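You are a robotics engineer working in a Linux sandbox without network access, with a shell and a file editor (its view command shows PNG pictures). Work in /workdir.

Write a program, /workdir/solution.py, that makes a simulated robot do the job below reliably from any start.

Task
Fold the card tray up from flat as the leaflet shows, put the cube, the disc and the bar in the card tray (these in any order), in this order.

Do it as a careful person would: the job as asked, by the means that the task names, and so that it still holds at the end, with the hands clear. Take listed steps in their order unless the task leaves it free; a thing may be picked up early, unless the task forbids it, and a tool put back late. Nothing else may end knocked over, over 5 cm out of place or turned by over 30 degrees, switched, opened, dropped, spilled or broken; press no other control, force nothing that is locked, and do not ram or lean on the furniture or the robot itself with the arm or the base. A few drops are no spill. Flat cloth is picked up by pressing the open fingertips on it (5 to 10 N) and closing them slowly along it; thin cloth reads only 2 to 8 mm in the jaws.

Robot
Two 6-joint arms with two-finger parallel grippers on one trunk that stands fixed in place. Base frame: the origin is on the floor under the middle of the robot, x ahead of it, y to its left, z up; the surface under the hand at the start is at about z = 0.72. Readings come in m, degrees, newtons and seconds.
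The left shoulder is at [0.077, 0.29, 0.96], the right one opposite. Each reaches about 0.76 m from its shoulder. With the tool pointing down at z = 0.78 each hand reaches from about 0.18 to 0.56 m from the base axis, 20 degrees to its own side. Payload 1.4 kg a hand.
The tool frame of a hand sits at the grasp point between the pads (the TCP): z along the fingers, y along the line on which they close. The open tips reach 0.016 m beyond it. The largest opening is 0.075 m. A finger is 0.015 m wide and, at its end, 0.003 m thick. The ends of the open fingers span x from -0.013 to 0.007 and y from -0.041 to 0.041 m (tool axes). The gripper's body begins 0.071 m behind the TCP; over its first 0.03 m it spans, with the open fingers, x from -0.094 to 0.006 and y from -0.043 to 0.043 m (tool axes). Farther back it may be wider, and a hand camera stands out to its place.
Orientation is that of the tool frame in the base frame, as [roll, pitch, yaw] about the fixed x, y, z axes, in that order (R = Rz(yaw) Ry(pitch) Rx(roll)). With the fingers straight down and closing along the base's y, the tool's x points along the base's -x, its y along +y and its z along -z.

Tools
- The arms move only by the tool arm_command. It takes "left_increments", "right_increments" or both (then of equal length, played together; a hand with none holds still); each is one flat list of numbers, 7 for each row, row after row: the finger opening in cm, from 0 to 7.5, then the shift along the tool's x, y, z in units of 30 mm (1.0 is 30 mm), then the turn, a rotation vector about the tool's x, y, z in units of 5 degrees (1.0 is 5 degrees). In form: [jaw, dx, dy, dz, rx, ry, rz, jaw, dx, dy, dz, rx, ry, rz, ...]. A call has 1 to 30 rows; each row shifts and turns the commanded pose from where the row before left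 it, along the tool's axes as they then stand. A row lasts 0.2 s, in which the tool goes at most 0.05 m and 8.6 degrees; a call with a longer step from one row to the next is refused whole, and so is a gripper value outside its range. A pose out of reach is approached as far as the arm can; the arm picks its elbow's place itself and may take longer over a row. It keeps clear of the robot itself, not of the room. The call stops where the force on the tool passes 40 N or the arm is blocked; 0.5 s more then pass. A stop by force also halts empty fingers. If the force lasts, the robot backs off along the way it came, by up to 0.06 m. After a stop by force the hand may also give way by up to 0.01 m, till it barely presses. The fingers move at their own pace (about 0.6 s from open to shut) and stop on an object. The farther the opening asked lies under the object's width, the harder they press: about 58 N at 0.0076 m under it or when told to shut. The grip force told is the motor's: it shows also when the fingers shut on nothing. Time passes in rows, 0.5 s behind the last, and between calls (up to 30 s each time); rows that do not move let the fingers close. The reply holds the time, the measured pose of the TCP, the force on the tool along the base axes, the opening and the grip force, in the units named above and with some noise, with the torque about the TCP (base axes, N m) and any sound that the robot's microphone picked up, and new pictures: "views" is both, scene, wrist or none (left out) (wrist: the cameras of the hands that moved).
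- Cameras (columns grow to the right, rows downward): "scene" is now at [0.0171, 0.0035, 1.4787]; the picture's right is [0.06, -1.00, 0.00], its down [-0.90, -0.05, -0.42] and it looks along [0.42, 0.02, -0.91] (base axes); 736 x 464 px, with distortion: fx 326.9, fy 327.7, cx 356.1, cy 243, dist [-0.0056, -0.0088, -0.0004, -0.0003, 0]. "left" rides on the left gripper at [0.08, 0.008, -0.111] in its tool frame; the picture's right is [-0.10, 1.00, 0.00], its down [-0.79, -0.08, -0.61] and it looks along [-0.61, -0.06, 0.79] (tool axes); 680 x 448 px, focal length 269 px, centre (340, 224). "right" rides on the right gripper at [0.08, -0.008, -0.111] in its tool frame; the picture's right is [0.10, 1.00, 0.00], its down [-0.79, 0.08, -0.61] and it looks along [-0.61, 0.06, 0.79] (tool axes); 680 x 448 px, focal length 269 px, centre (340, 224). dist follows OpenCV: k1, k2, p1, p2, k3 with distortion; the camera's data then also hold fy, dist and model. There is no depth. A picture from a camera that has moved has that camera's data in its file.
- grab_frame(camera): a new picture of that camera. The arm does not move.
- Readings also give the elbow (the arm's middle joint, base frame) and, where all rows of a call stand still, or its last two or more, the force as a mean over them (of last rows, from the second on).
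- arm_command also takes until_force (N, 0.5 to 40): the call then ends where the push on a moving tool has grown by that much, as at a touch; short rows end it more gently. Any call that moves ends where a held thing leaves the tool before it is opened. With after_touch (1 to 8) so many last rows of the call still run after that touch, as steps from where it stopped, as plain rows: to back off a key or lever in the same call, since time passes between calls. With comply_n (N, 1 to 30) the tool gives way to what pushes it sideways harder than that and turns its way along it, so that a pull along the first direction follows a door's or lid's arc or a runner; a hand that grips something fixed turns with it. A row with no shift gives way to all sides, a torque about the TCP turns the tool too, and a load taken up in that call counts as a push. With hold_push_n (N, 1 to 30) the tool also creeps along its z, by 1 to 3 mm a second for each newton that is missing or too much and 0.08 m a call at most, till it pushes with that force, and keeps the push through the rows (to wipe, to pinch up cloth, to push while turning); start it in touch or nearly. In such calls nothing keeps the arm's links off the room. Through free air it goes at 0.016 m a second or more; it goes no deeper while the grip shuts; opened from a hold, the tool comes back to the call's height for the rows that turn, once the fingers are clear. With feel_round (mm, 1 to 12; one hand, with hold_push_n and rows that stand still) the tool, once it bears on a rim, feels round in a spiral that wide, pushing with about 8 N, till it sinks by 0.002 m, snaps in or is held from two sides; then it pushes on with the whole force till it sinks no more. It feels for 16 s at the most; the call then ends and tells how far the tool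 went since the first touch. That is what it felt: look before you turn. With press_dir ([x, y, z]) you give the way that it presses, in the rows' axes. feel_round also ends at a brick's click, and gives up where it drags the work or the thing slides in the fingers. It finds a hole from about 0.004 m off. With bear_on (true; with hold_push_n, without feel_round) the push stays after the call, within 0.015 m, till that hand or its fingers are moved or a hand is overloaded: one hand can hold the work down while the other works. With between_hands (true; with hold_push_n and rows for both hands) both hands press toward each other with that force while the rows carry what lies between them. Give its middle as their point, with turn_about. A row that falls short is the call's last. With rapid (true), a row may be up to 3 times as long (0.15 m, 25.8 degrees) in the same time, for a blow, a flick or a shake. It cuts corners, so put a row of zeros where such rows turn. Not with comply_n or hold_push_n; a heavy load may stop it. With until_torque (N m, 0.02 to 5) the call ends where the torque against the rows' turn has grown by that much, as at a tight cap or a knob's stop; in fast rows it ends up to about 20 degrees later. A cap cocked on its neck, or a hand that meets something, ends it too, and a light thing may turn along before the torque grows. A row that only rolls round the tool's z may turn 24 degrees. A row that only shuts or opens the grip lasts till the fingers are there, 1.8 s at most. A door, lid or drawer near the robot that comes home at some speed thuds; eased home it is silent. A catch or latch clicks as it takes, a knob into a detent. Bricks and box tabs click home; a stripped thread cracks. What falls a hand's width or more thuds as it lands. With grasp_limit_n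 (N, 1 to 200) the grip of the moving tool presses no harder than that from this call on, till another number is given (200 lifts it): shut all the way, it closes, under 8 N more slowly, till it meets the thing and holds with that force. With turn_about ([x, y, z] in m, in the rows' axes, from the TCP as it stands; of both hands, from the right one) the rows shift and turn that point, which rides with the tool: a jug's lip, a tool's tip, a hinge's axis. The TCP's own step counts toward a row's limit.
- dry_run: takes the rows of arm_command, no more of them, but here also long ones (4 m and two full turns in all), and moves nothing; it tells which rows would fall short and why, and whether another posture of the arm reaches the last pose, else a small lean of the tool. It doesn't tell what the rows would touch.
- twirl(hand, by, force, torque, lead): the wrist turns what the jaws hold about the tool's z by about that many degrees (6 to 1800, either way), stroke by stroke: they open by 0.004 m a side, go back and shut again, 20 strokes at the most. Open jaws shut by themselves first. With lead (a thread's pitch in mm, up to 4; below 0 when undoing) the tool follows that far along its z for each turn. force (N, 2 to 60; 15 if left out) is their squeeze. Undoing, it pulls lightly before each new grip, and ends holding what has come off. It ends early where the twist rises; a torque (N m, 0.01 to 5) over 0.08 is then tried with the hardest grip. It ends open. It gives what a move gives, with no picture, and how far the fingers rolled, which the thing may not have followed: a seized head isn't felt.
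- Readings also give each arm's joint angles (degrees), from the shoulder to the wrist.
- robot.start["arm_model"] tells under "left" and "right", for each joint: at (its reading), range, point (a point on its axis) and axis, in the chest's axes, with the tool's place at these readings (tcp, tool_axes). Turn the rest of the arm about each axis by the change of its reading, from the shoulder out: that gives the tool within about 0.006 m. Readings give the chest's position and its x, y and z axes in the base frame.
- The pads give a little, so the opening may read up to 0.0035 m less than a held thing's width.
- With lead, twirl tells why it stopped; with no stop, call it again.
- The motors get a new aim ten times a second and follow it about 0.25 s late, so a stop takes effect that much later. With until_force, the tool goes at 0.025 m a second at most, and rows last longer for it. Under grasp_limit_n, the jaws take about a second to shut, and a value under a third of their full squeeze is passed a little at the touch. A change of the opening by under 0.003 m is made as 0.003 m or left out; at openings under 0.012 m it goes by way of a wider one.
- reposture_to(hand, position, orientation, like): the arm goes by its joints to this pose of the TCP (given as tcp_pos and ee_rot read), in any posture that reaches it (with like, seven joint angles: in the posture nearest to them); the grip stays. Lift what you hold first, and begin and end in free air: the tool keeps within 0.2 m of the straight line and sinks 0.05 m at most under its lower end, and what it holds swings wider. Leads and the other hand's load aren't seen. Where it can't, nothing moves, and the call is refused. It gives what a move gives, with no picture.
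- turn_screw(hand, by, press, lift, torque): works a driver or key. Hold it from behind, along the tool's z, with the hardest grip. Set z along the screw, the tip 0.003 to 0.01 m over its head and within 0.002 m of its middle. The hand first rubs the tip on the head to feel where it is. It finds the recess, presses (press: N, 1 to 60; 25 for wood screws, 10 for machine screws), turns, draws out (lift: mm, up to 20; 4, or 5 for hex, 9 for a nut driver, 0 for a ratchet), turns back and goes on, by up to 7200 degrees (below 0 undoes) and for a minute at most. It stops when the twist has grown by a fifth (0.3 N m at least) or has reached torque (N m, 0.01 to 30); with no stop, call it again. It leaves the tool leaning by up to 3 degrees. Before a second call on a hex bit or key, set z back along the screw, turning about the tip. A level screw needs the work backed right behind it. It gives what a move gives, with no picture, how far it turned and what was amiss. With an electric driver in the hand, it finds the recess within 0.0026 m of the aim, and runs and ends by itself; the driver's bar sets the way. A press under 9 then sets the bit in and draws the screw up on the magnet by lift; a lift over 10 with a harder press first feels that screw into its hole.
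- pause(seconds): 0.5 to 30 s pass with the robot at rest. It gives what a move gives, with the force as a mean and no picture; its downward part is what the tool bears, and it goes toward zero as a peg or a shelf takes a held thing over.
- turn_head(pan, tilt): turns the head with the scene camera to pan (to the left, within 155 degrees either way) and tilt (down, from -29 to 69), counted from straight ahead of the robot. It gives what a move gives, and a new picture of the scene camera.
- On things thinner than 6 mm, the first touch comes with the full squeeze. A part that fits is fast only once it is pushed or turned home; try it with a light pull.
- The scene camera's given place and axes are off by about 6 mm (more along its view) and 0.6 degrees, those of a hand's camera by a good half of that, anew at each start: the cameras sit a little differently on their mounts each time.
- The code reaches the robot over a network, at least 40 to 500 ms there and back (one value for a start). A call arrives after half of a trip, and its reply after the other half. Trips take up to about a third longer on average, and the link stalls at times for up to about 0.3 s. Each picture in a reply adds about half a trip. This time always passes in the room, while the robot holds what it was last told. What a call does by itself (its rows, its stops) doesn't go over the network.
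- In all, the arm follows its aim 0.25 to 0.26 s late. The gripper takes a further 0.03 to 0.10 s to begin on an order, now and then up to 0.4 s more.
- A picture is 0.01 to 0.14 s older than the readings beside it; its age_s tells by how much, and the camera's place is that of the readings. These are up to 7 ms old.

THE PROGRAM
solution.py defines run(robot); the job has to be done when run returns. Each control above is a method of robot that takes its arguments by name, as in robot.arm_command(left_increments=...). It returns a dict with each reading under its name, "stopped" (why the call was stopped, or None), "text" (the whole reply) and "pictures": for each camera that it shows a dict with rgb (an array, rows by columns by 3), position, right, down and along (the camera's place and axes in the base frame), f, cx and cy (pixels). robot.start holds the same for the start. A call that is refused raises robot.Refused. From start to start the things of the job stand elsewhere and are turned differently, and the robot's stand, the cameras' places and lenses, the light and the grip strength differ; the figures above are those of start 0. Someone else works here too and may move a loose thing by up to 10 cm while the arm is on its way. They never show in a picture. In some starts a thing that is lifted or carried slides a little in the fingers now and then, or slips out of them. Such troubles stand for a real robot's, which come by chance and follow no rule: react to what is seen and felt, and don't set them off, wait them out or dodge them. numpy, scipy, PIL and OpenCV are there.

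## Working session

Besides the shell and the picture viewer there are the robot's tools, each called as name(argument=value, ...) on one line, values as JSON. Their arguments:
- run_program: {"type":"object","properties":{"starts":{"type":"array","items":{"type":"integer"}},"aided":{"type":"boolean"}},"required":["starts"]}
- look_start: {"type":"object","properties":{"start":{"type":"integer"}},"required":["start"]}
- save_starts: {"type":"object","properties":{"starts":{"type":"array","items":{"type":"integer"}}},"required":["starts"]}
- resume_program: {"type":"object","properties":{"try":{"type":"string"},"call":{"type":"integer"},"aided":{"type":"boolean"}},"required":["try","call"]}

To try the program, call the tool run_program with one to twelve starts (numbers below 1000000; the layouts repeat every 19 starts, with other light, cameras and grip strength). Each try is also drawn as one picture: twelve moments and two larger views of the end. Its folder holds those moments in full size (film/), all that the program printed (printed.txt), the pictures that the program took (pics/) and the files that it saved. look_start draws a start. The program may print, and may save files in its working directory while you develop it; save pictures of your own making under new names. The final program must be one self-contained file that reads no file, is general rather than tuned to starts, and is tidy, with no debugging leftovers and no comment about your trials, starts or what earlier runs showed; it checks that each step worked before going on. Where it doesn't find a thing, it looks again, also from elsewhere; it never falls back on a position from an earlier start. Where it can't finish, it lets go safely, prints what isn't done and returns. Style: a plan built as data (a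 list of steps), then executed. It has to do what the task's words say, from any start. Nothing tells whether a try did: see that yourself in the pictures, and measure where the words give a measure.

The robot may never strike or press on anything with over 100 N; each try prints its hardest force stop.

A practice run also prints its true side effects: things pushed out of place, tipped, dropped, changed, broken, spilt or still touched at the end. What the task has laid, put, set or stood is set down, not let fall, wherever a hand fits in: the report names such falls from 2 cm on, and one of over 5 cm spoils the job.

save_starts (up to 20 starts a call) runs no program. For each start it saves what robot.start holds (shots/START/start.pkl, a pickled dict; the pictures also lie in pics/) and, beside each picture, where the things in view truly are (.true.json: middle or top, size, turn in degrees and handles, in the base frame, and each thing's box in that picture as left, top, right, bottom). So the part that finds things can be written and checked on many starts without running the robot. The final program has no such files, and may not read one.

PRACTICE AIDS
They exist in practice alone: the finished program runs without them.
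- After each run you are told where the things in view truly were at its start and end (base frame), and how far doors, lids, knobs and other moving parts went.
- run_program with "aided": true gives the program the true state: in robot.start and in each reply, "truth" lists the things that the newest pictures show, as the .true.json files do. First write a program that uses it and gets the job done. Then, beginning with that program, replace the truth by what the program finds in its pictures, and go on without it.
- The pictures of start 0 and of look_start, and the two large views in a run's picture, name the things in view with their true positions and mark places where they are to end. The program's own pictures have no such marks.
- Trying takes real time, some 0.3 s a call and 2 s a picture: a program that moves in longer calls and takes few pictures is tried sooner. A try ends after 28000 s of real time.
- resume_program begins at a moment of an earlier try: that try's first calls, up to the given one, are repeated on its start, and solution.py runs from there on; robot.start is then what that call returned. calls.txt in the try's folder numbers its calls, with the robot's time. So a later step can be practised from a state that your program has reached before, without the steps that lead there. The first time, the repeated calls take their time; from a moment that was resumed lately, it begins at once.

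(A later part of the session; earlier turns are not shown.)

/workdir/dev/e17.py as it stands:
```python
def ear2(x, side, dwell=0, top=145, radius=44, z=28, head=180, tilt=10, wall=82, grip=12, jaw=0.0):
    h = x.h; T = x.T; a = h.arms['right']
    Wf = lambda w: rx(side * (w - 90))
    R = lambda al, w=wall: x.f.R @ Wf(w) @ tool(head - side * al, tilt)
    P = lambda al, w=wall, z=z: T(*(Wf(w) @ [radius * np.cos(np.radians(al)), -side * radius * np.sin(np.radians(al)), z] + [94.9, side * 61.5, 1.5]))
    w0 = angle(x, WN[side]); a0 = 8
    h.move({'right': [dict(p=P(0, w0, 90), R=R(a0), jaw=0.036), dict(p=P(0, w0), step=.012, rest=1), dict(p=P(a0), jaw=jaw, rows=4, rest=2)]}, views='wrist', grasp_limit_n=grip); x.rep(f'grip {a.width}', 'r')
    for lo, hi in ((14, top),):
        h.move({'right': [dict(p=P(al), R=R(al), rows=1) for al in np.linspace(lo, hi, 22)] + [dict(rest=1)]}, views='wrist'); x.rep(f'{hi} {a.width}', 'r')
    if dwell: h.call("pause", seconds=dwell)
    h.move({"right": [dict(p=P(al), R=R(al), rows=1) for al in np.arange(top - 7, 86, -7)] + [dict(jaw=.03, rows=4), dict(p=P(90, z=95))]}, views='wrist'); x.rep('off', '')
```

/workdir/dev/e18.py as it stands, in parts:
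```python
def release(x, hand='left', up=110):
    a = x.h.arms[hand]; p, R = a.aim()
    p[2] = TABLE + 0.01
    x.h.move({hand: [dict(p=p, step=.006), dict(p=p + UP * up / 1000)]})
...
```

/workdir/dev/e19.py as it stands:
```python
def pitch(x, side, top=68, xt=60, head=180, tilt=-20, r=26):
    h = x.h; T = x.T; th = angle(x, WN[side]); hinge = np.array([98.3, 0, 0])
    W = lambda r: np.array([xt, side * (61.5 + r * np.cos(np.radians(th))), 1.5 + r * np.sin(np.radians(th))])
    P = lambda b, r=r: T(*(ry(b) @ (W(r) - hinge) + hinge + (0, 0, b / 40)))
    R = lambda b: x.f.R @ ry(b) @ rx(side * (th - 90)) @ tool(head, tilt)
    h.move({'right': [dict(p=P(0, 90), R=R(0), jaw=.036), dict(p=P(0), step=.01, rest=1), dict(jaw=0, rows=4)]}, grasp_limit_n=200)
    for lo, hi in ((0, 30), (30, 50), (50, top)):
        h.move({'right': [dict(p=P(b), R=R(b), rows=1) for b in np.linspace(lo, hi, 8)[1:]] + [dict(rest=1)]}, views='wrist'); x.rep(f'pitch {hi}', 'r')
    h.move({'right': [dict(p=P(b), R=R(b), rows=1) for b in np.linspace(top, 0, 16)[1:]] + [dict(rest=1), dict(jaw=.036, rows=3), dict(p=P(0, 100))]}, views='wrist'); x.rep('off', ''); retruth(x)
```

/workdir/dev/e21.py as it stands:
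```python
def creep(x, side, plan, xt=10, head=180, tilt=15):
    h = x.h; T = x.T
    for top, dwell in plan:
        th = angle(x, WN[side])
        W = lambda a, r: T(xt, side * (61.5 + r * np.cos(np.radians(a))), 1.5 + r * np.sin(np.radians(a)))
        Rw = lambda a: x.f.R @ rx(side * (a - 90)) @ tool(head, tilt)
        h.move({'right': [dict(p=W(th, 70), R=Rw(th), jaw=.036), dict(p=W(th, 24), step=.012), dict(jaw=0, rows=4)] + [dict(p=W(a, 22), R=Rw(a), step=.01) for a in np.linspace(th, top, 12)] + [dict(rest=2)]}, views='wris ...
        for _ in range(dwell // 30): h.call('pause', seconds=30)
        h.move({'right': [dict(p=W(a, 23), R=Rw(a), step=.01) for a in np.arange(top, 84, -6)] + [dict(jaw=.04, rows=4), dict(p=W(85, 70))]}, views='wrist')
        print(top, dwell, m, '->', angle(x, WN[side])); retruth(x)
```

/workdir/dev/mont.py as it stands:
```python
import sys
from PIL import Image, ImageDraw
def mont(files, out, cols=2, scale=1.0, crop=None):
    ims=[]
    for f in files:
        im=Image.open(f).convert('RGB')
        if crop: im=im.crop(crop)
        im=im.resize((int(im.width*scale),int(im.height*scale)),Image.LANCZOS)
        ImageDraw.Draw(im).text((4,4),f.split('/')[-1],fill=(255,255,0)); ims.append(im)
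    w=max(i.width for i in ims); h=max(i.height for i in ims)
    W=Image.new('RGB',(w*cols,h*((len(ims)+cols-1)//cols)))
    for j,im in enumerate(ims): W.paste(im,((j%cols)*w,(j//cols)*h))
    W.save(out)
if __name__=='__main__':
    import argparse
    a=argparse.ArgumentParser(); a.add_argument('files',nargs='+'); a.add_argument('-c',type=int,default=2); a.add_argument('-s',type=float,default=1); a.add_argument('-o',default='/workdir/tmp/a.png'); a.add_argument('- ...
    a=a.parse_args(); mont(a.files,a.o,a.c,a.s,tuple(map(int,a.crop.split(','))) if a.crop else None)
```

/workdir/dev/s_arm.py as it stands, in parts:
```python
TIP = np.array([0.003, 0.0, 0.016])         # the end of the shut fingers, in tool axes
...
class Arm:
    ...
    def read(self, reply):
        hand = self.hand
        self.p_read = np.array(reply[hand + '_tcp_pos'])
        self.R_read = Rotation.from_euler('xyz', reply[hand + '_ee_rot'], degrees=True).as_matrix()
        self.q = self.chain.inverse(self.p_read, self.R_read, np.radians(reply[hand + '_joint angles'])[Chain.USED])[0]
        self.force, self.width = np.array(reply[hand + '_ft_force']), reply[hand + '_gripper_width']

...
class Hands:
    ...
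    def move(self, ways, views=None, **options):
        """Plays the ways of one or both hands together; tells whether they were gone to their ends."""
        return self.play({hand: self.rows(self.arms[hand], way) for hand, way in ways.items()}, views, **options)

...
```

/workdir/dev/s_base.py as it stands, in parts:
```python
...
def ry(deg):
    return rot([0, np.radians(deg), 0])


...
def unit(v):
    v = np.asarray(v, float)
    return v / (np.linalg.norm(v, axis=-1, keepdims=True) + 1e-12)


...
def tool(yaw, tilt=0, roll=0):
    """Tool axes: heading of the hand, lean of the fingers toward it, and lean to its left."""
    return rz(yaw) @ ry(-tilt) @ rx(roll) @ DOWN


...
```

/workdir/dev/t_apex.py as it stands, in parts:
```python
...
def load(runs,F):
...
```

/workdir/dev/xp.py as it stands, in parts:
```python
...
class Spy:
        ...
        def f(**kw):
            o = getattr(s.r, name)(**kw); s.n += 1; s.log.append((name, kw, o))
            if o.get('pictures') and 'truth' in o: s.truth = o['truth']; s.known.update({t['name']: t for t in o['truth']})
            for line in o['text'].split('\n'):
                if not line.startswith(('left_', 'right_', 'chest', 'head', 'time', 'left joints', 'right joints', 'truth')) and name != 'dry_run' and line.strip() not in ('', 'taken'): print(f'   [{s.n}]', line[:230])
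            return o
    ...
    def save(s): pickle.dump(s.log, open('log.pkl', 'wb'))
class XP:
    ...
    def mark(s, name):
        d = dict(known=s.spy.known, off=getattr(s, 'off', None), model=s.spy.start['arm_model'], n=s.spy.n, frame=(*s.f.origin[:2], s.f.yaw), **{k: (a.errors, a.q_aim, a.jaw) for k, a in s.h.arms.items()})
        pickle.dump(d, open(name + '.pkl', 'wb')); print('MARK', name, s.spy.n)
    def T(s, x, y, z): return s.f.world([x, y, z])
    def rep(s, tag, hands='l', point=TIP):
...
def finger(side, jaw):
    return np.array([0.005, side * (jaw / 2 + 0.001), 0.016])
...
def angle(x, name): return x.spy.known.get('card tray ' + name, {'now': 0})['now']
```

resume_program(try="026_start10", call=47, aided=true)

```text
start 10: the program ran to its end; ended at 460 s after 43 calls; force stops 0; side effects: lab tray is still touched; picture: runs/039_start10/film.png
truly, at the start (base frame, m): card tray middle [0.384, -0.102, 0.721], turned -132.0 degrees; cube middle [0.686, -0.085, 0.736], turned 31.0 degrees; card tray inside top [0.387, -0.105, 0.723], turned -132.0 degrees; disc middle [0.667, 0.176, 0.73], turned -100.0 degrees; bar middle [0.578, 0.119, 0.729], turned -167.0 degrees; card tray left front ear middle [0.402, 0.047, 0.721], turned to 0.0 degrees (shut 90.0, open 0.0); card tray right outer wall middle [0.3, -0.195, 0.721], turned to 0.0 degrees (shut 90.0, open 0.0); card tray right front ear middle [0.238, -0.134, 0.721], turned to 0.0 degrees (shut 90.0, open 0.0); card tray right wall top middle [0.28, -0.217, 0.721], turned to 0.0 degrees (shut 90.0, open 0.0); card tray right inner wall middle [0.261, -0.239, 0.721], turned to 0.0 degrees (shut 90.0, open 0.0); card tray front wall middle [0.319, -0.043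, 0.721], turned to 0.0 degrees (shut 90.0, open 0.0); card tray right back ear middle [0.367, -0.251, 0.721], turned to 0.0 degrees (shut 90.0, open 0.0); card tray back wall middle [0.45, -0.161, 0.721], turned to 0.0 degrees (shut 90.0, open 0.0); card tray left outer wall middle [0.468, -0.009, 0.721], turned to 0.0 degrees (shut 90.0, open 0.0); card tray left wall top middle [0.488, 0.013, 0.721], turned to 0.0 degrees (shut 90.0, open 0.0); card tray left inner wall middle [0.508, 0.035, 0.721], turned to 0.0 degrees (shut 90.0, open 0.0)
truly, at the end (base frame, m): card tray middle [0.411, -0.127, 0.721], turned -105.0 degrees; cube middle [0.686, -0.085, 0.736], turned 31.0 degrees; card tray inside top [0.415, -0.128, 0.723], turned -105.0 degrees; disc middle [0.667, 0.176, 0.73], turned -100.0 degrees; card tray right inner wall middle [0.382, -0.231, 0.784], turned to 37.2 degrees (shut 90.0, open 0.0); card tray left outer wall middle [0.445, -0.007, 0.722], turned to 0.1 degrees (shut 90.0, open 0.0); card tray right wall top middle [0.376, -0.252, 0.767], turned to 56.4 degrees (shut 90.0, open 0.0); card tray front wall middle [0.351, -0.111, 0.748], turned to 87.7 degrees (shut 90.0, open 0.0); card tray left back ear middle [0.506, -0.027, 0.747], turned to -1.0 degrees (shut 90.0, open 0.0); card tray back wall middle [0.473, -0.144, 0.748], turned to 83.8 degrees (shut 90.0, open 0.0); card tray left front ear middle [0.378, 0.008, 0.746], turned to -12.3 degrees (shut 90.0, open 0.0); card tray left wall top middle [0.453, 0.022, 0.722], turned to 0.5 degrees (shut 90.0, open 0.0); card tray right front ear middle [0.352, -0.21, 0.748], turned to 89.4 degrees (shut 90.0, open 0.0); card tray right outer wall middle [0.381, -0.238, 0.742], turned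 to 51.8 degrees (shut 90.0, open 0.0); card tray right back ear middle [0.422, -0.229, 0.75], turned to 88.8 degrees (shut 90.0, open 0.0); card tray left inner wall middle [0.46, 0.05, 0.722], turned to -0.0 degrees (shut 90.0, open 0.0)
truly, parts that move: card tray left front ear turns from 90 (shut) to 0 (open) degrees: 0 at the start, -26.4 to 0 on the way, -12.3 at the end; card tray right outer wall turns from 90 (shut) to 0 (open) degrees: 0 at the start, 0 to 90.5 on the way, 51.8 at the end; card tray right front ear turns from 90 (shut) to 0 (open) degrees: 0 at the start, -26.4 to 151.7 on the way, 89.4 at the end; card tray right wall top turns from 90 (shut) to 0 (open) degrees: 0 at the start, 0 to 99.1 on the way, 56.4 at the end; card tray right inner wall turns from 90 (shut) to 0 (open) degrees: 0 at the start, 0 to 68.7 on the way, 37.2 at the end; card tray front wall turns from 90 (shut) to 0 (open) degrees: 0 at the start, 0 to 147.5 on the way, 87.7 at the end; card tray right back ear turns from 90 (shut) to 0 (open) degrees: 0 at the start, -8 to 151.8 on the way, 88.8 at the end; card tray back wall turns from 90 (shut) to 0 (open) degrees: 0 at the start, 0 to 140.3 on the way, 83.8 at the end
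60.6 -44.1  31. ] F [-2.7  2.1  2. ] | bw=84 fw=88 lfe=-12 rbe=91 rfe=151 tray [1.  0.3 1. ] -1 0
 70 off: | bw=84 fw=88 lfe=-12 rbe=91 rfe=91 tray [1.  0.3 1. ] -1 0
MARK ears 70
 74 pitch 30: r aim [ 78.9 -62.3  43.7] at [ 88.5 -64.7  43.5] F [-2.1  2.8 -0.1] | bw=84 fw=88 lfe=-12 rbe=90 rfe=90 row=24 rwt=2 tray [25.6 -2.  48. ] -1 27
 75 pitch 50: r aim [ 94.7 -62.3  48.3] at [103.9 -64.4  46.3] F [0.1 2.1 2.2] | bw=84 fw=89 lfe=-12 rbe=90 rfe=90 row=47 tray [46.2 -1.3 74. ] -2 47
 76 pitch 68: r aim [109.4 -62.3  47.5] at [112.6 -63.2  45.9] F [0.8 0.5 3.5] | bw=84 fw=89 lfe=-12 rbe=90 rfe=90 row=66 tray [65.1 -2.1 92. ] -1 67
 77 off: | bw=84 fw=88 lfe=-12 rbe=90 rfe=90 row=31 tray [-2.2  0.4  2. ] 1 0
MARK pitched 77
 80 hold: l aim [-55.   -0.  -13.4] at [-58.4  -1.3  -1. ] F [-6.8 -5.6 23.1] | bw=84 fw=88 lfe=-12 rbe=90 rfe=90 tray [0. 0. 1.] 0 0
MARK held2 80
 81 behind 0.0123: r aim [212.4  -5.   26.9] at [213.8  -7.9  27.2] F [-1.1 -4.3  1.5] | bw=84 fw=88 lfe=-12 rfe=90 row=31 tray [1.  0.3 1. ] 0 0
 82 up 60 0.0119: r aim [156.5  -5.   71.1] at [159.5  -5.7  69.8] F [ 1.4  0.6 -4.6] | bw=84 fw=88 lfe=-12 rbe=90 rfe=90 riw=3 row=53 rwt=4 tray [1.  0.3 1. ] 0 0
 83 up 90 0.0119: r aim [102.  -5.  91.] at [105.9  -6.2  89.9] F [ 2.1 -2.1 -1.4] | bw=84 fw=88 lfe=-12 rbe=90 rfe=90 riw=5 row=84 rwt=6 tray [1.  0.3 1. ] 0 0
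 84 over 45 0.0399: r aim [75.1 -5.  83.6] at [78.7 -7.  84. ] F [ 3.8 -4.1  4. ] | bw=84 fw=88 lfe=-12 rbe=90 rfe=90 riw=13 row=90 rwt=25 tray [0.7 1.2 1. ] 0 0
 85 over 90 0.0465: r aim [65.7 -5.  58.8] at [63.8 -6.4 62.2] F [ 0.4 -0.8  5.1] | bw=84 fw=88 lfe=-12 rbe=91 rfe=90 riw=12 row=90 rwt=67 tray [0.7 1.2 1. ] 0 0
 86 over 120 0.0437: r aim [66.6 -5.  40.5] at [63.  -6.  43.5] F [ 2.1 -3.3  4.7] | bw=85 fw=88 lfe=-12 rbe=90 rfe=90 riw=14 row=90 rwt=96 tray [0.7 1.2 1. ] 0 0
 87 over 150 0.0339: r aim [76.4 -5.  26.3] at [69.8 -3.7 28.7] F [-2.1  0.1  3.7] | bw=86 fw=88 lfe=-12 rbe=90 rfe=90 riw=37 row=90 rwt=99 tray [1.7 1.5 1. ] -1 0
 88 shut 0.0192: r aim [84.4 -7.  19.6] at [81.9 -4.5 24.7] F [-0.9  0.5 16.2] | bw=86 fw=88 lfe=-12 rbe=90 rfe=90 riw=61 row=90 rwt=98 tray [1.7 1.5 1. ] -1 0
 89 hard 0.0178: r aim [85.1 -7.  19.6] at [82.4 -5.  24.5] F [ 4.  -3.  14.4] | bw=85 fw=88 lfe=-12 rbe=90 rfe=90 riw=69 row=90 rwt=92 tray [1.7 1.5 1. ] -1 0
 90 off 0.0353: r aim [ 76.4  -7.  109.6] at [ 77.2  -8.8 108.2] F [ 0.3 -0.  -3.3] | bw=84 fw=88 lfe=-12 rbe=89 rfe=89 riw=37 row=52 rwt=56 tray [1.7 1.5 1. ] 0 0
MARK end1 90
```

```bash
cd /workdir/dev
cat > e20.py <<'EOF'
def sweep(x, tilt=12, y=-5):
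    h = x.h; T = x.T; a = h.arms['right']
    R = lambda r: x.f.R @ ry(r) @ tool(90, tilt)
    leg = lambda X, Z, r, jaw, **k: dict(p=T(X, y, Z), R=R(r), jaw=jaw, point=finger(1, jaw), **k)
    th = angle(x, 'right outer wall'); c, s = lambda d: np.cos(np.radians(d)), lambda d: np.sin(np.radians(d))
    def go(tag, legs, **o):
        h.move({'right': legs + [dict(rest=1)]}, views='wrist', **o); x.rep(f'{tag} {a.width}', 'r', finger(1, a.width))
    X0 = 98.3 + 112 * c(th) + 18
    legs = [leg(X0, 130, 20, .012), leg(X0, 111 * s(th) - 30, 20, .012, step=.015)]
    legs += [leg(102 + 109 * c(p), 111 * s(p) - np.interp(p, [30, 90], [30, 20]), 20, .012, rows=1) for p in np.linspace(th, 90, 14)]
    for b in np.linspace(0, 120, 17)[1:]:
        X, Z = np.interp(b, [45, 90, 150], [97, 101, 99]) - 36 * s(b) + 5 * c(b), 56 + 36 * c(b) + 3 * s(b); r = np.interp(b, [90, 150], [20, 0])
        legs.append(leg(X, Z, r, max(.012, (110 - X) / 1000 / c(r)) if b > 60 else .04, rows=1))
    go('over', legs, grasp_limit_n=200)
    x.mark('over')
def tuck(x, tilt=12, y=-5):
    h = x.h; T = x.T; a = h.arms['right']
    R = lambda r: x.f.R @ ry(r) @ tool(90, tilt)
    leg = lambda X, Z, r, jaw, **k: dict(p=T(X, y, Z), R=R(r), jaw=jaw, point=finger(1, jaw), **k)
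    def go(tag, legs, **o):
        h.move({'right': legs + [dict(rest=1)]}, views='wrist', **o); x.rep(f'{tag} {a.width} {h.reply["right_grip_force"]}', 'r', finger(1, a.width))
    go('down', [leg(68, 24, 4, .038, step=.005), leg(68, 9, 0, .034, step=.005)])
    go('in', [leg(78, 10, 0, .022, rows=3)])
    go('in', [leg(86, 12, 0, .014, rows=3)])
    go('shut', [leg(92, 12, 0, .006, rows=3)])
    go('loose', [leg(90, 10, 0, .011, rows=3)])
    go('loose', [leg(88, 10, 0, .0145, rows=3)])
    go('off', [dict(p=T(95, y, 12), point=TIP, jaw=.035, rows=4), dict(p=T(95, y, 110))])
EOF
cat > r.py <<'EOF'
def run(robot):
    x = XP(robot, '/workdir/runs/039_start10/held2.pkl'); h = x.h; T = x.T
    try:
        sweep(x); tuck(x)
        x.mark('end1')
    except Trouble as e: print(e)
    finally:
        x.spy.save()
EOF
./mk.sh e15.py e16.py e17.py e18.py e19.py e20.py e21.py e22.py r.py
```

```text
(no output)
```

resume_program(try="039_start10", call=80, aided=true)

```text
start 10: the program ran to its end; ended at 457 s after 9 calls; force stops 0; side effects: lab tray is still touched; picture: runs/040_start10/film.png
truly, at the start (base frame, m): card tray middle [0.384, -0.102, 0.721], turned -132.0 degrees; cube middle [0.686, -0.085, 0.736], turned 31.0 degrees; card tray inside top [0.387, -0.105, 0.723], turned -132.0 degrees; disc middle [0.667, 0.176, 0.73], turned -100.0 degrees; bar middle [0.578, 0.119, 0.729], turned -167.0 degrees; card tray left front ear middle [0.402, 0.047, 0.721], turned to 0.0 degrees (shut 90.0, open 0.0); card tray right outer wall middle [0.3, -0.195, 0.721], turned to 0.0 degrees (shut 90.0, open 0.0); card tray right front ear middle [0.238, -0.134, 0.721], turned to 0.0 degrees (shut 90.0, open 0.0); card tray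 right wall top middle [0.28, -0.217, 0.721], turned to 0.0 degrees (shut 90.0, open 0.0); card tray right inner wall middle [0.261, -0.239, 0.721], turned to 0.0 degrees (shut 90.0, open 0.0); card tray front wall middle [0.319, -0.043, 0.721], turned to 0.0 degrees (shut 90.0, open 0.0); card tray right back ear middle [0.367, -0.251, 0.721], turned to 0.0 degrees (shut 90.0, open 0.0); card tray back wall middle [0.45, -0.161, 0.721], turned to 0.0 degrees (shut 90.0, open 0.0); card tray left outer wall middle [0.468, -0.009, 0.721], turned to 0.0 degrees (shut 90.0, open 0.0); card tray left wall top middle [0.488, 0.013, 0.721], turned to 0.0 degrees (shut 90.0, open 0.0); card tray left inner wall middle [0.508, 0.035, 0.721], turned to 0.0 degrees (shut 90.0, open 0.0)
truly, at the end (base frame, m): card tray middle [0.411, -0.126, 0.721], turned -105.0 degrees; cube middle [0.686, -0.085, 0.736], turned 31.0 degrees; card tray inside top [0.415, -0.127, 0.723], turned -105.0 degrees; disc middle [0.667, 0.176, 0.73], turned -100.0 degrees; card tray left outer wall middle [0.444, -0.006, 0.722], turned to 0.6 degrees (shut 90.0, open 0.0); card tray right wall top middle [0.385, -0.218, 0.776], turned to 69.8 degrees (shut 90.0, open 0.0); card tray front wall middle [0.351, -0.109, 0.748], turned to 87.7 degrees (shut 90.0, open 0.0); card tray left back ear middle [0.506, -0.026, 0.747], turned to -1.0 degrees (shut 90.0, open 0.0); card tray back wall middle [0.473, -0.143, 0.748], turned to 83.8 degrees (shut 90.0, open 0.0); card tray left front ear middle [0.378, 0.009, 0.747], turned to -12.3 degrees (shut 90.0, open 0.0); card tray right inner wall middle [0.387, -0.213, 0.751], turned to 107.2 degrees (shut 90.0, open 0.0); card tray left wall top middle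 [0.452, 0.023, 0.722], turned to 0.5 degrees (shut 90.0, open 0.0); card tray right outer wall middle [0.385, -0.221, 0.748], turned to 89.7 degrees (shut 90.0, open 0.0); card tray right front ear middle [0.351, -0.208, 0.748], turned to 89.5 degrees (shut 90.0, open 0.0); card tray right back ear middle [0.421, -0.228, 0.75], turned to 89.5 degrees (shut 90.0, open 0.0); card tray left inner wall middle [0.46, 0.052, 0.723], turned to -0.0 degrees (shut 90.0, open 0.0)
truly, parts that move: card tray left front ear turns from 90 (shut) to 0 (open) degrees: 0 at the start, -26.4 to 0 on the way, -12.3 at the end; card tray right outer wall turns from 90 (shut) to 0 (open) degrees: 0 at the start, 0 to 90.5 on the way, 89.7 at the end; card tray right front ear turns from 90 (shut) to 0 (open) degrees: 0 at the start, -26.4 to 151.7 on the way, 89.5 at the end; card tray right wall top turns from 90 (shut) to 0 (open) degrees: 0 at the start, 0 to 98.3 on the way, 69.8 at the end; card tray right inner wall turns from 90 (shut) to 0 (open) degrees: 0 at the start, 0 to 110.9 on the way, 107.2 at the end; card tray front wall turns from 90 (shut) to 0 (open) degrees: 0 at the start, 0 to 147.5 on the way, 87.7 at the end; card tray right back ear turns from 90 (shut) to 0 (open) degrees: 0 at the start, -8 to 151.8 on the way, 89.5 at the end; card tray back wall turns from 90 (shut) to 0 (open) degrees: 0 at the start, 0 to 140.3 on the way, 83.8 at the end
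 82 over 0.0437: r aim [66.6 -5.  40.5] at [63.6 -6.5 43.4] F [ 0.9 -1.6  5.8] | bw=85 fw=88 lfe=-12 rbe=90 rfe=90 riw=16 row=90 rwt=95 tray [1.  0.3 1. ] 0 0
MARK over 82
 83 down 0.0339 1.0: r aim [68. -5.  9.] at [65.9 -4.9  9.6] F [ 3.9 -2.7  4.1] | bw=86 fw=88 lfe=-12 rbe=90 rfe=89 riw=53 row=89 rwt=98 tray [0.7 1.2 1. ] 0 0
   [84] stopped in row 4 (right hand): the held thing left the tool; the commanded pose is now the measured one
 84 in 0.0213 8.2: r aim [78.1 -4.1  9.6] at [78.1 -4.1  9.6] F [0.3 0.2 1.7] | bw=84 fw=88 lfe=-12 rbe=90 rfe=90 riw=82 row=90 rwt=83 tray [0.7 1.2 1. ] 0 0
   [85] stopped in row 4 (right hand): the held thing left the tool; the commanded pose is now the measured one
 85 in 0.014 0.0: r aim [86.7 -4.2 10.6] at [86.7 -4.2 10.6] F [-0.1 -0.  -0.7] | bw=84 fw=88 lfe=-12 rbe=90 rfe=90 riw=106 row=90 rwt=70 tray [-0.3  1.   1. ] 0 0
 86 shut 0.0088 25.7: r aim [90.6 -5.  12. ] at [90.6 -3.8 10.9] F [-2.6  1.8  0.4] | bw=84 fw=88 lfe=-12 rbe=90 rfe=90 riw=111 row=90 rwt=69 tray [-0.3  1.   2. ] -1 0
 87 loose 0.0115 3.3: r aim [89.8 -5.  10. ] at [89.  -4.  10.4] F [-2.5  2.4 -0.6] | bw=84 fw=88 lfe=-12 rbe=90 rfe=90 riw=107 row=90 rwt=70 tray [0.7 1.2 1. ] 0 0
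 88 loose 0.0143 0.0: r aim [88.1 -5.  10. ] at [86.2 -4.7 10.2] F [-0.3  1.3 -0.9] | bw=84 fw=88 lfe=-12 rbe=90 rfe=90 riw=107 row=90 rwt=70 tray [0.7 1.2 1. ] 0 0
 89 off 0.0353 0.0: r aim [ 76.4  -7.  109.6] at [ 75.4  -6.9 108.9] F [-0.7  2.3 -2. ] | bw=84 fw=88 lfe=-12 rbe=90 rfe=90 riw=107 row=90 rwt=70 tray [0.7 1.2 1. ] 0 0
MARK end1 89
```

```bash
cd /workdir; ls runs/040_start10/pics; python dev/mont.py $(ls runs/040_start10/pics/*right.png | tail -4) -c 2
```

```text
116_left.json
116_left.png
119_right.json
119_right.png
120_right.json
120_right.png
121_right.json
121_right.png
122_right.json
122_right.png
123_right.json
123_right.png
124_right.json
124_right.png
125_right.json
125_right.png
126_right.json
126_right.png
```

View /workdir/tmp/a.png

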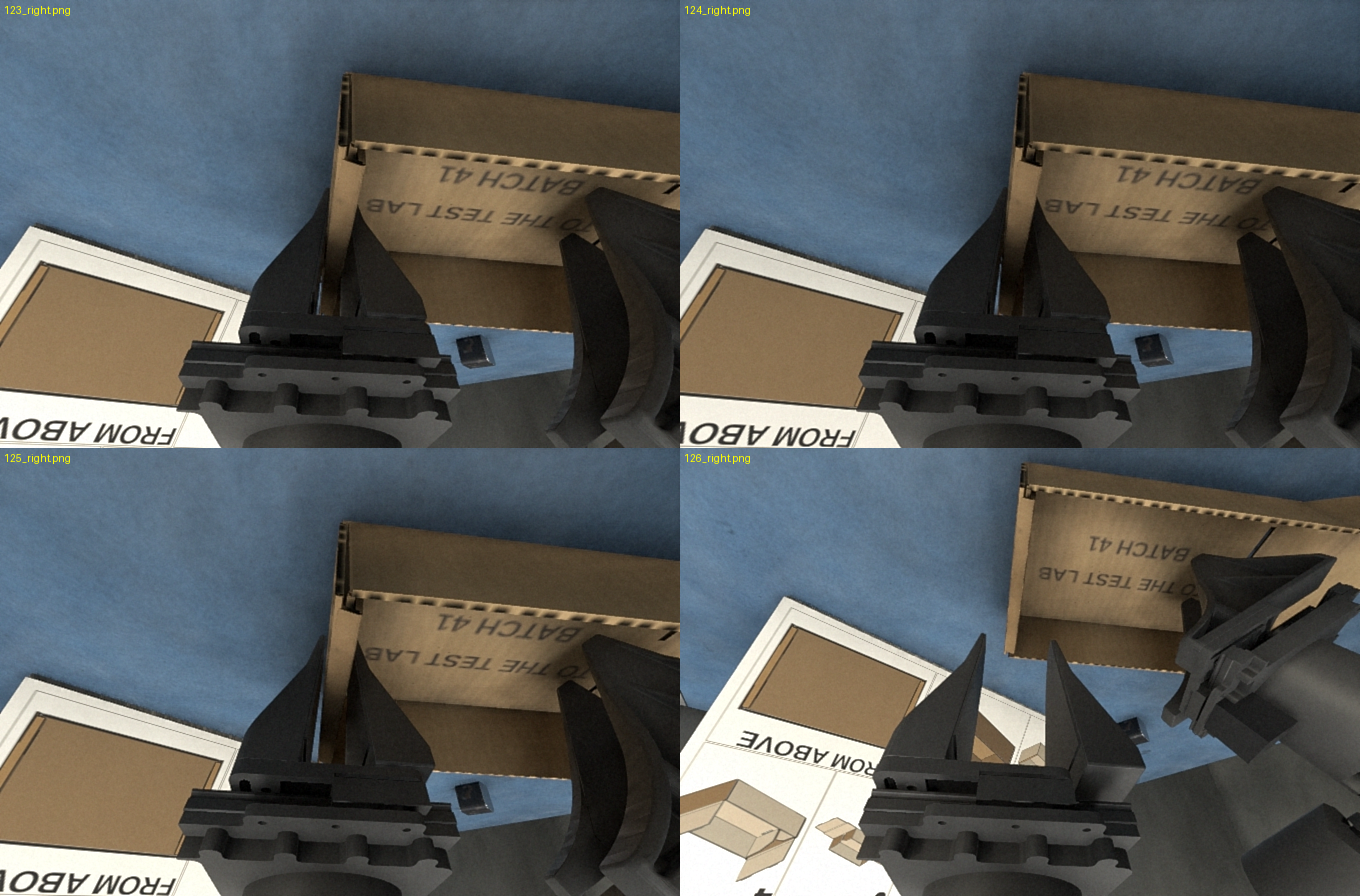

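```bash
cd /workdir/dev; cat > r.py <<'EOF'
def run(robot):
    x = XP(robot, '/workdir/runs/040_start10/end1.pkl'); h = x.h; T = x.T; a = h.arms['right']
    try:
        R = x.f.R @ tool(90, 12); pt = np.array([0.005, 0, 0.016])
        h.move({'right': [dict(p=T(93, -3, 80), R=R, jaw=0, point=pt, rest=3), dict(p=T(93, -3, 64), step=.005, rest=2)]}, views='wrist'); x.rep('over', 'r', pt)
        for z in (56, 51, 46, 41, 36):
            h.move({'right': [dict(p=T(93, -3, z), point=pt, step=.003, rest=1)]}, views='wrist'); x.rep(f'z {z}', 'r', pt)
            if a.force[2] > 30: break
        h.move({'right': [dict(p=T(93, -3, 100), point=pt, step=.01, rest=1)]}, views='wrist'); x.rep('off', 'r', pt)
        x.mark('pressed')
    except Trouble as e: print(e)
    finally:
        x.spy.save()
EOF
./mk.sh e15.py e16.py e17.py e18.py e19.py e20.py e21.py e22.py r.py
```

```text
(no output)
```

resume_program(try="040_start10", call=89, aided=true)

```text
start 10: the program ran to its end; ended at 470 s after 7 calls; force stops 0; side effects: lab tray is still touched; picture: runs/041_start10/film.png
truly, at the start (base frame, m): card tray middle [0.384, -0.102, 0.721], turned -132.0 degrees; cube middle [0.686, -0.085, 0.736], turned 31.0 degrees; card tray inside top [0.387, -0.105, 0.723], turned -132.0 degrees; disc middle [0.667, 0.176, 0.73], turned -100.0 degrees; bar middle [0.578, 0.119, 0.729], turned -167.0 degrees; card tray left front ear middle [0.402, 0.047, 0.721], turned to 0.0 degrees (shut 90.0, open 0.0); card tray right outer wall middle [0.3, -0.195, 0.721], turned to 0.0 degrees (shut 90.0, open 0.0); card tray right front ear middle [0.238, -0.134, 0.721], turned to 0.0 degrees (shut 90.0, open 0.0); card tray right wall top middle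 [0.28, -0.217, 0.721], turned to 0.0 degrees (shut 90.0, open 0.0); card tray right inner wall middle [0.261, -0.239, 0.721], turned to 0.0 degrees (shut 90.0, open 0.0); card tray front wall middle [0.319, -0.043, 0.721], turned to 0.0 degrees (shut 90.0, open 0.0); card tray right back ear middle [0.367, -0.251, 0.721], turned to 0.0 degrees (shut 90.0, open 0.0); card tray back wall middle [0.45, -0.161, 0.721], turned to 0.0 degrees (shut 90.0, open 0.0); card tray left outer wall middle [0.468, -0.009, 0.721], turned to 0.0 degrees (shut 90.0, open 0.0); card tray left wall top middle [0.488, 0.013, 0.721], turned to 0.0 degrees (shut 90.0, open 0.0); card tray left inner wall middle [0.508, 0.035, 0.721], turned to 0.0 degrees (shut 90.0, open 0.0)
truly, at the end (base frame, m): card tray middle [0.411, -0.126, 0.721], turned -105.0 degrees; cube middle [0.686, -0.085, 0.736], turned 31.0 degrees; card tray inside top [0.415, -0.127, 0.723], turned -105.0 degrees; disc middle [0.667, 0.176, 0.73], turned -100.0 degrees; card tray right wall top middle [0.385, -0.218, 0.776], turned to 69.9 degrees (shut 90.0, open 0.0); card tray left outer wall middle [0.444, -0.006, 0.722], turned to 0.6 degrees (shut 90.0, open 0.0); card tray right inner wall middle [0.387, -0.213, 0.751], turned to 106.9 degrees (shut 90.0, open 0.0); card tray front wall middle [0.351, -0.109, 0.748], turned to 87.7 degrees (shut 90.0, open 0.0); card tray right outer wall middle [0.385, -0.221, 0.748], turned to 89.6 degrees (shut 90.0, open 0.0); card tray left back ear middle [0.506, -0.026, 0.747], turned to -1.0 degrees (shut 90.0, open 0.0); card tray back wall middle [0.473, -0.143, 0.748], turned to 83.8 degrees (shut 90.0, open 0.0); card tray left front ear middle [0.378, 0.009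, 0.746], turned to -12.3 degrees (shut 90.0, open 0.0); card tray right front ear middle [0.351, -0.208, 0.748], turned to 89.5 degrees (shut 90.0, open 0.0); card tray right back ear middle [0.421, -0.228, 0.75], turned to 89.5 degrees (shut 90.0, open 0.0); card tray left wall top middle [0.452, 0.023, 0.722], turned to 0.5 degrees (shut 90.0, open 0.0); card tray left inner wall middle [0.46, 0.051, 0.723], turned to -0.0 degrees (shut 90.0, open 0.0)
truly, parts that move: card tray left front ear turns from 90 (shut) to 0 (open) degrees: 0 at the start, -12.3 to 0 on the way, -12.3 at the end; card tray right outer wall turns from 90 (shut) to 0 (open) degrees: 0 at the start, 0 to 90.5 on the way, 89.6 at the end; card tray right front ear turns from 90 (shut) to 0 (open) degrees: 0 at the start, 0 to 90.2 on the way, 89.5 at the end; card tray right wall top turns from 90 (shut) to 0 (open) degrees: 0 at the start, 0 to 98.3 on the way, 69.9 at the end; card tray right inner wall turns from 90 (shut) to 0 (open) degrees: 0 at the start, 0 to 110.9 on the way, 106.9 at the end; card tray front wall turns from 90 (shut) to 0 (open) degrees: 0 at the start, 0 to 87.7 on the way, 87.7 at the end; card tray right back ear turns from 90 (shut) to 0 (open) degrees: 0 at the start, 0 to 90.3 on the way, 89.5 at the end; card tray back wall turns from 90 (shut) to 0 (open) degrees: 0 at the start, 0 to 86.1 on the way, 83.8 at the end
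 90 over: r aim [93. -3. 64.] at [92.  -3.6 66.1] F [-0.4 -0.4  2.9] | bw=84 fw=88 lfe=-12 rbe=90 rfe=90 riw=107 row=90 rwt=70 tray [0.7 1.2 1. ] 0 0
 91 z 56: r aim [93. -3. 56.] at [92.3 -3.2 58.3] F [ 0.1 -0.3  2.3] | bw=84 fw=88 lfe=-12 rbe=90 rfe=90 riw=107 row=90 rwt=70 tray [0.7 1.2 1. ] 0 0
 92 z 51: r aim [93. -3. 51.] at [91.7 -3.3 54.7] F [2.1 0.4 8.9] | bw=84 fw=88 lfe=-12 rbe=90 rfe=90 riw=107 row=90 rwt=70 tray [0.7 1.2 1. ] 0 0
 93 z 46: r aim [93. -3. 46.] at [92.2 -3.6 53.6] F [ 1.  -2.7 20.8] | bw=84 fw=88 lfe=-12 rbe=90 rfe=90 riw=106 row=90 rwt=71 tray [0.7 1.2 1. ] 0 0
 94 z 41: r aim [93. -3. 41.] at [93.3 -4.7 51.2] F [ 0.8 -2.  28.3] | bw=84 fw=88 lfe=-12 rbe=90 rfe=90 riw=106 row=90 rwt=71 tray [0.7 1.2 1. ] 0 0
 95 z 36: r aim [93. -3. 36.] at [94.3 -7.4 48.2] F [ 0.6 -3.  33.3] | bw=84 fw=88 lfe=-12 rbe=90 rfe=90 riw=107 row=90 rwt=70 tray [0.7 1.2 1. ] 0 0
 96 off: r aim [ 93.  -3. 100.] at [93.  -3.7 98.6] F [-0.7 -0.2 -4. ] | bw=84 fw=88 lfe=-12 rbe=90 rfe=90 riw=107 row=90 rwt=70 tray [0.7 1.2 1. ] 0 0
MARK pressed 96
```

```bash
cd /workdir; cat > tmp/tab.py <<'EOF'
import pickle,sys,numpy as np
for r in sys.argv[1:]:
    L=pickle.load(open(f'runs/{r}/log.pkl','rb'))
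    for i,(n,kw,o) in enumerate(L):
        if not o.get('pictures') or 'truth' not in o: continue
        d={t['name']:t for t in o['truth']}
        try: h=[np.radians(d['card tray right '+k]['now']) for k in ('outer wall','wall top','inner wall')]
        except KeyError: continue
        c=np.cumsum(h); p=np.array([98.3,1.5])
        P=[]
        for l,a in zip((53,6.85,54.35),c): p=p+l*np.array([np.cos(a),np.sin(a)]); P.append(p)
        print(r,i,np.degrees(h).round(1),'h3',P[1].round(2),'tab',P[2].round(2),o['right_gripper_width'],o['right_grip_force'],[k for k in o if 'sound' in k or 'hear' in k])
print(list(o.keys())); print(o['text'][:100]); print(d['card tray right inner wall'])
EOF
python tmp/tab.py 040_start10 041_start10; python tmp/tab.py 037_start10 | tail -8 | head -5
```

```text
040_start10 2 [90.5 94.6 15.6] h3 [91.01 53.89] tab [40.17 34.68] 0.0437 1.2 []
040_start10 3 [88.6 98.3 52.7] h3 [92.79 53.66] tab [65.29  6.78] 0.0339 1.0 []
040_start10 4 [89.6 83.1 81.6] h3 [91.88 55.37] tab [77.17  3.05] 0.0213 8.2 []
040_start10 5 [ 89.6  69.9 106.2] h3 [92.25 56.9 ] tab [88.18  2.7 ] 0.014 0.0 []
040_start10 6 [ 90.   69.2 110.9] h3 [91.9  56.93] tab [91.99  2.58] 0.0088 25.7 []
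040_start10 7 [ 89.7  69.8 107.2] h3 [92.16 56.9 ] tab [89.03  2.64] 0.0115 3.3 []
040_start10 8 [ 89.7  69.8 107.2] h3 [92.16 56.9 ] tab [89.03  2.64] 0.0143 0.0 []
040_start10 9 [ 89.7  69.8 107.2] h3 [92.16 56.9 ] tab [89.03  2.64] 0.0353 0.0 []
041_start10 0 [ 89.7  69.8 107.2] h3 [92.16 56.9 ] tab [89.03  2.64] 0.0353 0.1 []
041_start10 1 [ 89.7  69.8 107.1] h3 [92.16 56.9 ] tab [88.94  2.64] 0.0 37.4 []
041_start10 2 [ 89.6  69.8 107.1] h3 [92.26 56.91] tab [88.94  2.66] 0.0 36.8 []
041_start10 3 [ 89.7  69.9 107. ] h3 [92.16 56.89] tab [88.93  2.63] 0.0 37.3 []
041_start10 4 [ 89.6  70.7 106.2] h3 [92.22 56.81] tab [88.9   2.56] 0.0 37.4 []
041_start10 5 [ 89.6  70.7 106.2] h3 [92.22 56.81] tab [88.9   2.56] 0.0 37.1 []
041_start10 6 [ 89.7  70.3 106.6] h3 [92.14 56.84] tab [88.92  2.59] 0.0 37.3 []
041_start10 7 [ 89.6  69.9 106.9] h3 [92.25 56.9 ] tab [88.84  2.65] 0.0 37.8 []
['stopped', 'text', 'time_s', 'left_tcp_pos', 'left_ee_rot', 'left_ft_force', 'left_wrist_torque', 'left_gripper_width', 'left_grip_force', 'left_joint angles', 'left_elbow', 'right_tcp_pos', 'right_ee_rot', 'right_ft_force', 'right_wrist_torque', 'right_gripper_width', 'right_grip_force', 'right_joint angles', 'right_elbow', "right joints allow a turn about the tool's z of", 'chest position', 'chest axes', 'head pan, tilt', 'truth', 'pictures']
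time_s: 469.7
left_tcp_pos: [0.4227, -0.0744, 0.7451]
left_ee_rot: [-179.1, 31.7, 96.6]
left_ft_forc
{'name': 'card tray right inner wall', 'centre': [0.387, -0.213, 0.751], 'handles': [[0.387, -0.212, 0.733]], 'moves': 'turns', 'axis': [-0.96, 0.27, 0.0], 'pivot': [0.386, -0.215, 0.777], 'now': 106.9, 'shut_open': [90.0, 0.0]}
037_start10 44 [ 90.5  55.4 123.2] h3 [92.17 58.34] tab [91.31  4.  ] 0.008 53.8 []
037_start10 45 [50.5 31.7 67.8] h3 [132.94  49.18] tab [85.87 76.36] 0.035 0.0 []
['stopped', 'text', 'time_s', 'left_tcp_pos', 'left_ee_rot', 'left_ft_force', 'left_mean force', 'left_wrist_torque', 'left_gripper_width', 'left_grip_force', 'left_joint angles', 'left_elbow', 'right_tcp_pos', 'right_ee_rot', 'right_ft_force', 'right_mean force', 'right_wrist_torque', 'right_gripper_width', 'right_grip_force', 'right_joint angles', 'right_elbow', "right joints allow a turn about the tool's z of", 'chest position', 'chest axes', 'head pan, tilt', 'truth', 'pictures']
time_s: 403.8
left_tcp_pos: [0.4227, -0.0679, 0.7406]
```

```bash
cd /workdir/dev; cat > r.py <<'EOF'
def look(x, hand, target, head, tilt, dist, roll=0, jaw=0.075):
    R = x.f.R @ tool(head, tilt, roll); d = R @ unit([-0.55, 0, 0.83])
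    cam = x.T(*target) - d * dist
    x.h.move({hand: [dict(p=cam, point=np.array([0.08, 0.008 if hand == 'left' else -0.008, -0.111]), R=R, jaw=jaw, rest=3)]}, views='wrist'); x.rep('look', hand[0])
def run(robot):
    x = XP(robot, '/workdir/runs/041_start10/pressed.pkl'); h = x.h; T = x.T; a = h.arms['right']
    try:
        h.move({'right': [dict(p=T(150, -30, 170), jaw=.075), dict(p=np.array([0.25, -0.4, 0.95]), R=tool(0, 10))]})
        release(x)
        for head, tilt, tg in ((0, 0, (90, 0, 25)), (10, 15, (90, 0, 35))):
            look(x, 'left', tg, head, tilt, 0.165)
        x.mark('looked')
    except Trouble as e: print(e)
    finally:
        x.spy.save()
EOF
./mk.sh e15.py e16.py e17.py e18.py e19.py e20.py e21.py e22.py r.py; cat rect2.py; ls ../runs/014_start10/pics | head -40
```

```text
exec(open('rect.py').read().split("a=np.radians")[0])
p=[o['pictures']['right'] for n,kw,o in log if 'right' in o.get('pictures',{})][3]
a=np.radians(-102);R=np.array([[np.cos(a),-np.sin(a),0],[np.sin(a),np.cos(a),0],[0,0,1]])
s=0.0002
X,Y=np.meshgrid(np.arange(-0.23,0.02,s),np.arange(0.13,-0.09,-s))
P=np.stack([X,Y,0*X],-1)@R.T+[0.305,-0.135,0.723]
uv=proj(p,P).astype(np.float32)
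im=cv2.remap(p['rgb'],uv[...,0],uv[...,1],cv2.INTER_CUBIC)
im=np.clip(im*1.5,0,255).astype(np.uint8)
cv2.imwrite('../tmp/a.png',im[...,::-1])
000_left.json
000_left.png
000_right.json
000_right.png
000_scene.json
000_scene.png
002_right.json
002_right.png
004_right.json
004_right.png
005_right.json
005_right.png
007_right.json
007_right.png
008_right.json
008_right.png
010_right.json
010_right.png
011_right.json
011_right.png
014_left.json
014_left.png
016_left.json
016_left.png
017_left.json
017_left.png
019_left.json
019_left.png
020_left.json
020_left.png
022_left.json
022_left.png
023_left.json
023_left.png
026_scene.json
026_scene.png
027_scene.json
027_scene.png
028_left.json
028_left.png
```

resume_program(try="041_start10", call=96, aided=true)

```text
start 10: the program ran to its end; ended at 475 s after 2 calls; force stops 0; side effects: none; picture: runs/042_start10/film.png
truly, at the start (base frame, m): card tray middle [0.384, -0.102, 0.721], turned -132.0 degrees; cube middle [0.686, -0.085, 0.736], turned 31.0 degrees; card tray inside top [0.387, -0.105, 0.723], turned -132.0 degrees; disc middle [0.667, 0.176, 0.73], turned -100.0 degrees; bar middle [0.578, 0.119, 0.729], turned -167.0 degrees; card tray left front ear middle [0.402, 0.047, 0.721], turned to 0.0 degrees (shut 90.0, open 0.0); card tray right outer wall middle [0.3, -0.195, 0.721], turned to 0.0 degrees (shut 90.0, open 0.0); card tray right front ear middle [0.238, -0.134, 0.721], turned to 0.0 degrees (shut 90.0, open 0.0); card tray right wall top middle [0.28, -0.217, 0.721], turned to 0.0 degrees (shut 90.0, open 0.0); card tray right inner wall middle [0.261, -0.239, 0.721], turned to 0.0 degrees (shut 90.0, open 0.0); card tray front wall middle [0.319, -0.043,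 0.721], turned to 0.0 degrees (shut 90.0, open 0.0); card tray right back ear middle [0.367, -0.251, 0.721], turned to 0.0 degrees (shut 90.0, open 0.0); card tray back wall middle [0.45, -0.161, 0.721], turned to 0.0 degrees (shut 90.0, open 0.0); card tray left outer wall middle [0.468, -0.009, 0.721], turned to 0.0 degrees (shut 90.0, open 0.0); card tray left wall top middle [0.488, 0.013, 0.721], turned to 0.0 degrees (shut 90.0, open 0.0); card tray left inner wall middle [0.508, 0.035, 0.721], turned to 0.0 degrees (shut 90.0, open 0.0)
truly, at the end (base frame, m): card tray middle [0.411, -0.126, 0.721], turned -105.0 degrees; cube middle [0.686, -0.085, 0.736], turned 31.0 degrees; card tray inside top [0.415, -0.127, 0.723], turned -105.0 degrees; disc middle [0.667, 0.176, 0.73], turned -100.0 degrees; bar middle [0.578, 0.119, 0.729], turned -167.0 degrees; card tray front wall middle [0.351, -0.11, 0.748], turned to 87.7 degrees (shut 90.0, open 0.0); card tray back wall middle [0.473, -0.143, 0.748], turned to 83.8 degrees (shut 90.0, open 0.0); card tray left back ear middle [0.506, -0.026, 0.747], turned to -1.0 degrees (shut 90.0, open 0.0); card tray left front ear middle [0.378, 0.009, 0.747], turned to -12.2 degrees (shut 90.0, open 0.0); card tray left outer wall middle [0.444, -0.006, 0.722], turned to 0.6 degrees (shut 90.0, open 0.0); card tray left wall top middle [0.452, 0.023, 0.722], turned to 0.5 degrees (shut 90.0, open 0.0); card tray right wall top middle [0.385, -0.218, 0.776], turned to 69.9 degrees (shut 90.0, open 0.0); card tray left inner wall middle [0.46, 0.051, 0.723], turned to -0.0 degrees (shut 90.0, open 0.0); card tray right inner wall middle [0.387, -0.214, 0.751], turned to 106.7 degrees (shut 90.0, open 0.0); card tray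 right back ear middle [0.421, -0.228, 0.75], turned to 89.5 degrees (shut 90.0, open 0.0); card tray right outer wall middle [0.385, -0.221, 0.748], turned to 89.6 degrees (shut 90.0, open 0.0)
truly, parts that move: card tray left front ear turns from 90 (shut) to 0 (open) degrees: 0 at the start, -12.3 to 0 on the way, -12.2 at the end; card tray right outer wall turns from 90 (shut) to 0 (open) degrees: 0 at the start, 0 to 89.7 on the way, 89.6 at the end; card tray right front ear turns from 90 (shut) to 0 (open) degrees: 0 at the start, 0 to 89.5 on the way, 89.5 at the end; card tray right wall top turns from 90 (shut) to 0 (open) degrees: 0 at the start, 0 to 70.7 on the way, 69.9 at the end; card tray right inner wall turns from 90 (shut) to 0 (open) degrees: 0 at the start, 0 to 107.2 on the way, 106.7 at the end; card tray front wall turns from 90 (shut) to 0 (open) degrees: 0 at the start, 0 to 87.7 on the way, 87.7 at the end; card tray right back ear turns from 90 (shut) to 0 (open) degrees: 0 at the start, 0 to 89.5 on the way, 89.5 at the end; card tray back wall turns from 90 (shut) to 0 (open) degrees: 0 at the start, 0 to 83.8 on the way, 83.8 at the end
the left hand cannot reach [ 0.4 -0.1  0.8]
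```

```bash
cd /workdir/dev; python - <<'EOF'
s=open('r.py').read()
s=s.replace("""        h.move({'right': [dict(p=T(150, -30, 170), jaw=.075), dict(p=np.array([0.25, -0.4, 0.95]), R=tool(0, 10))]})
        release(x)
        for head, tilt, tg in ((0, 0, (90, 0, 25)), (10, 15, (90, 0, 35))):
            look(x, 'left', tg, head, tilt, 0.165)""","""        release(x); h.move({'left': [dict(p=np.array([0.3, 0.2, 0.95]), R=tool(-40, 15))]})
        h.move({'right': [dict(p=T(90, 0, 140), R=x.f.R @ tool(0, 12), jaw=.075)]})
        for p, head, tilt in (((50, 0, 65), 0, 5), ((55, 0, 20), 0, 0)):
            h.move({'right': [dict(p=T(*p), R=x.f.R @ tool(head, tilt), jaw=.075, rest=3)]}, views='wrist')
        h.move({'right': [dict(p=T(55, 0, 120))]})""")
open('r.py','w').write(s)
EOF
./mk.sh e15.py e16.py e17.py e18.py e19.py e20.py e21.py e22.py r.py
```

```text
(no output)
```

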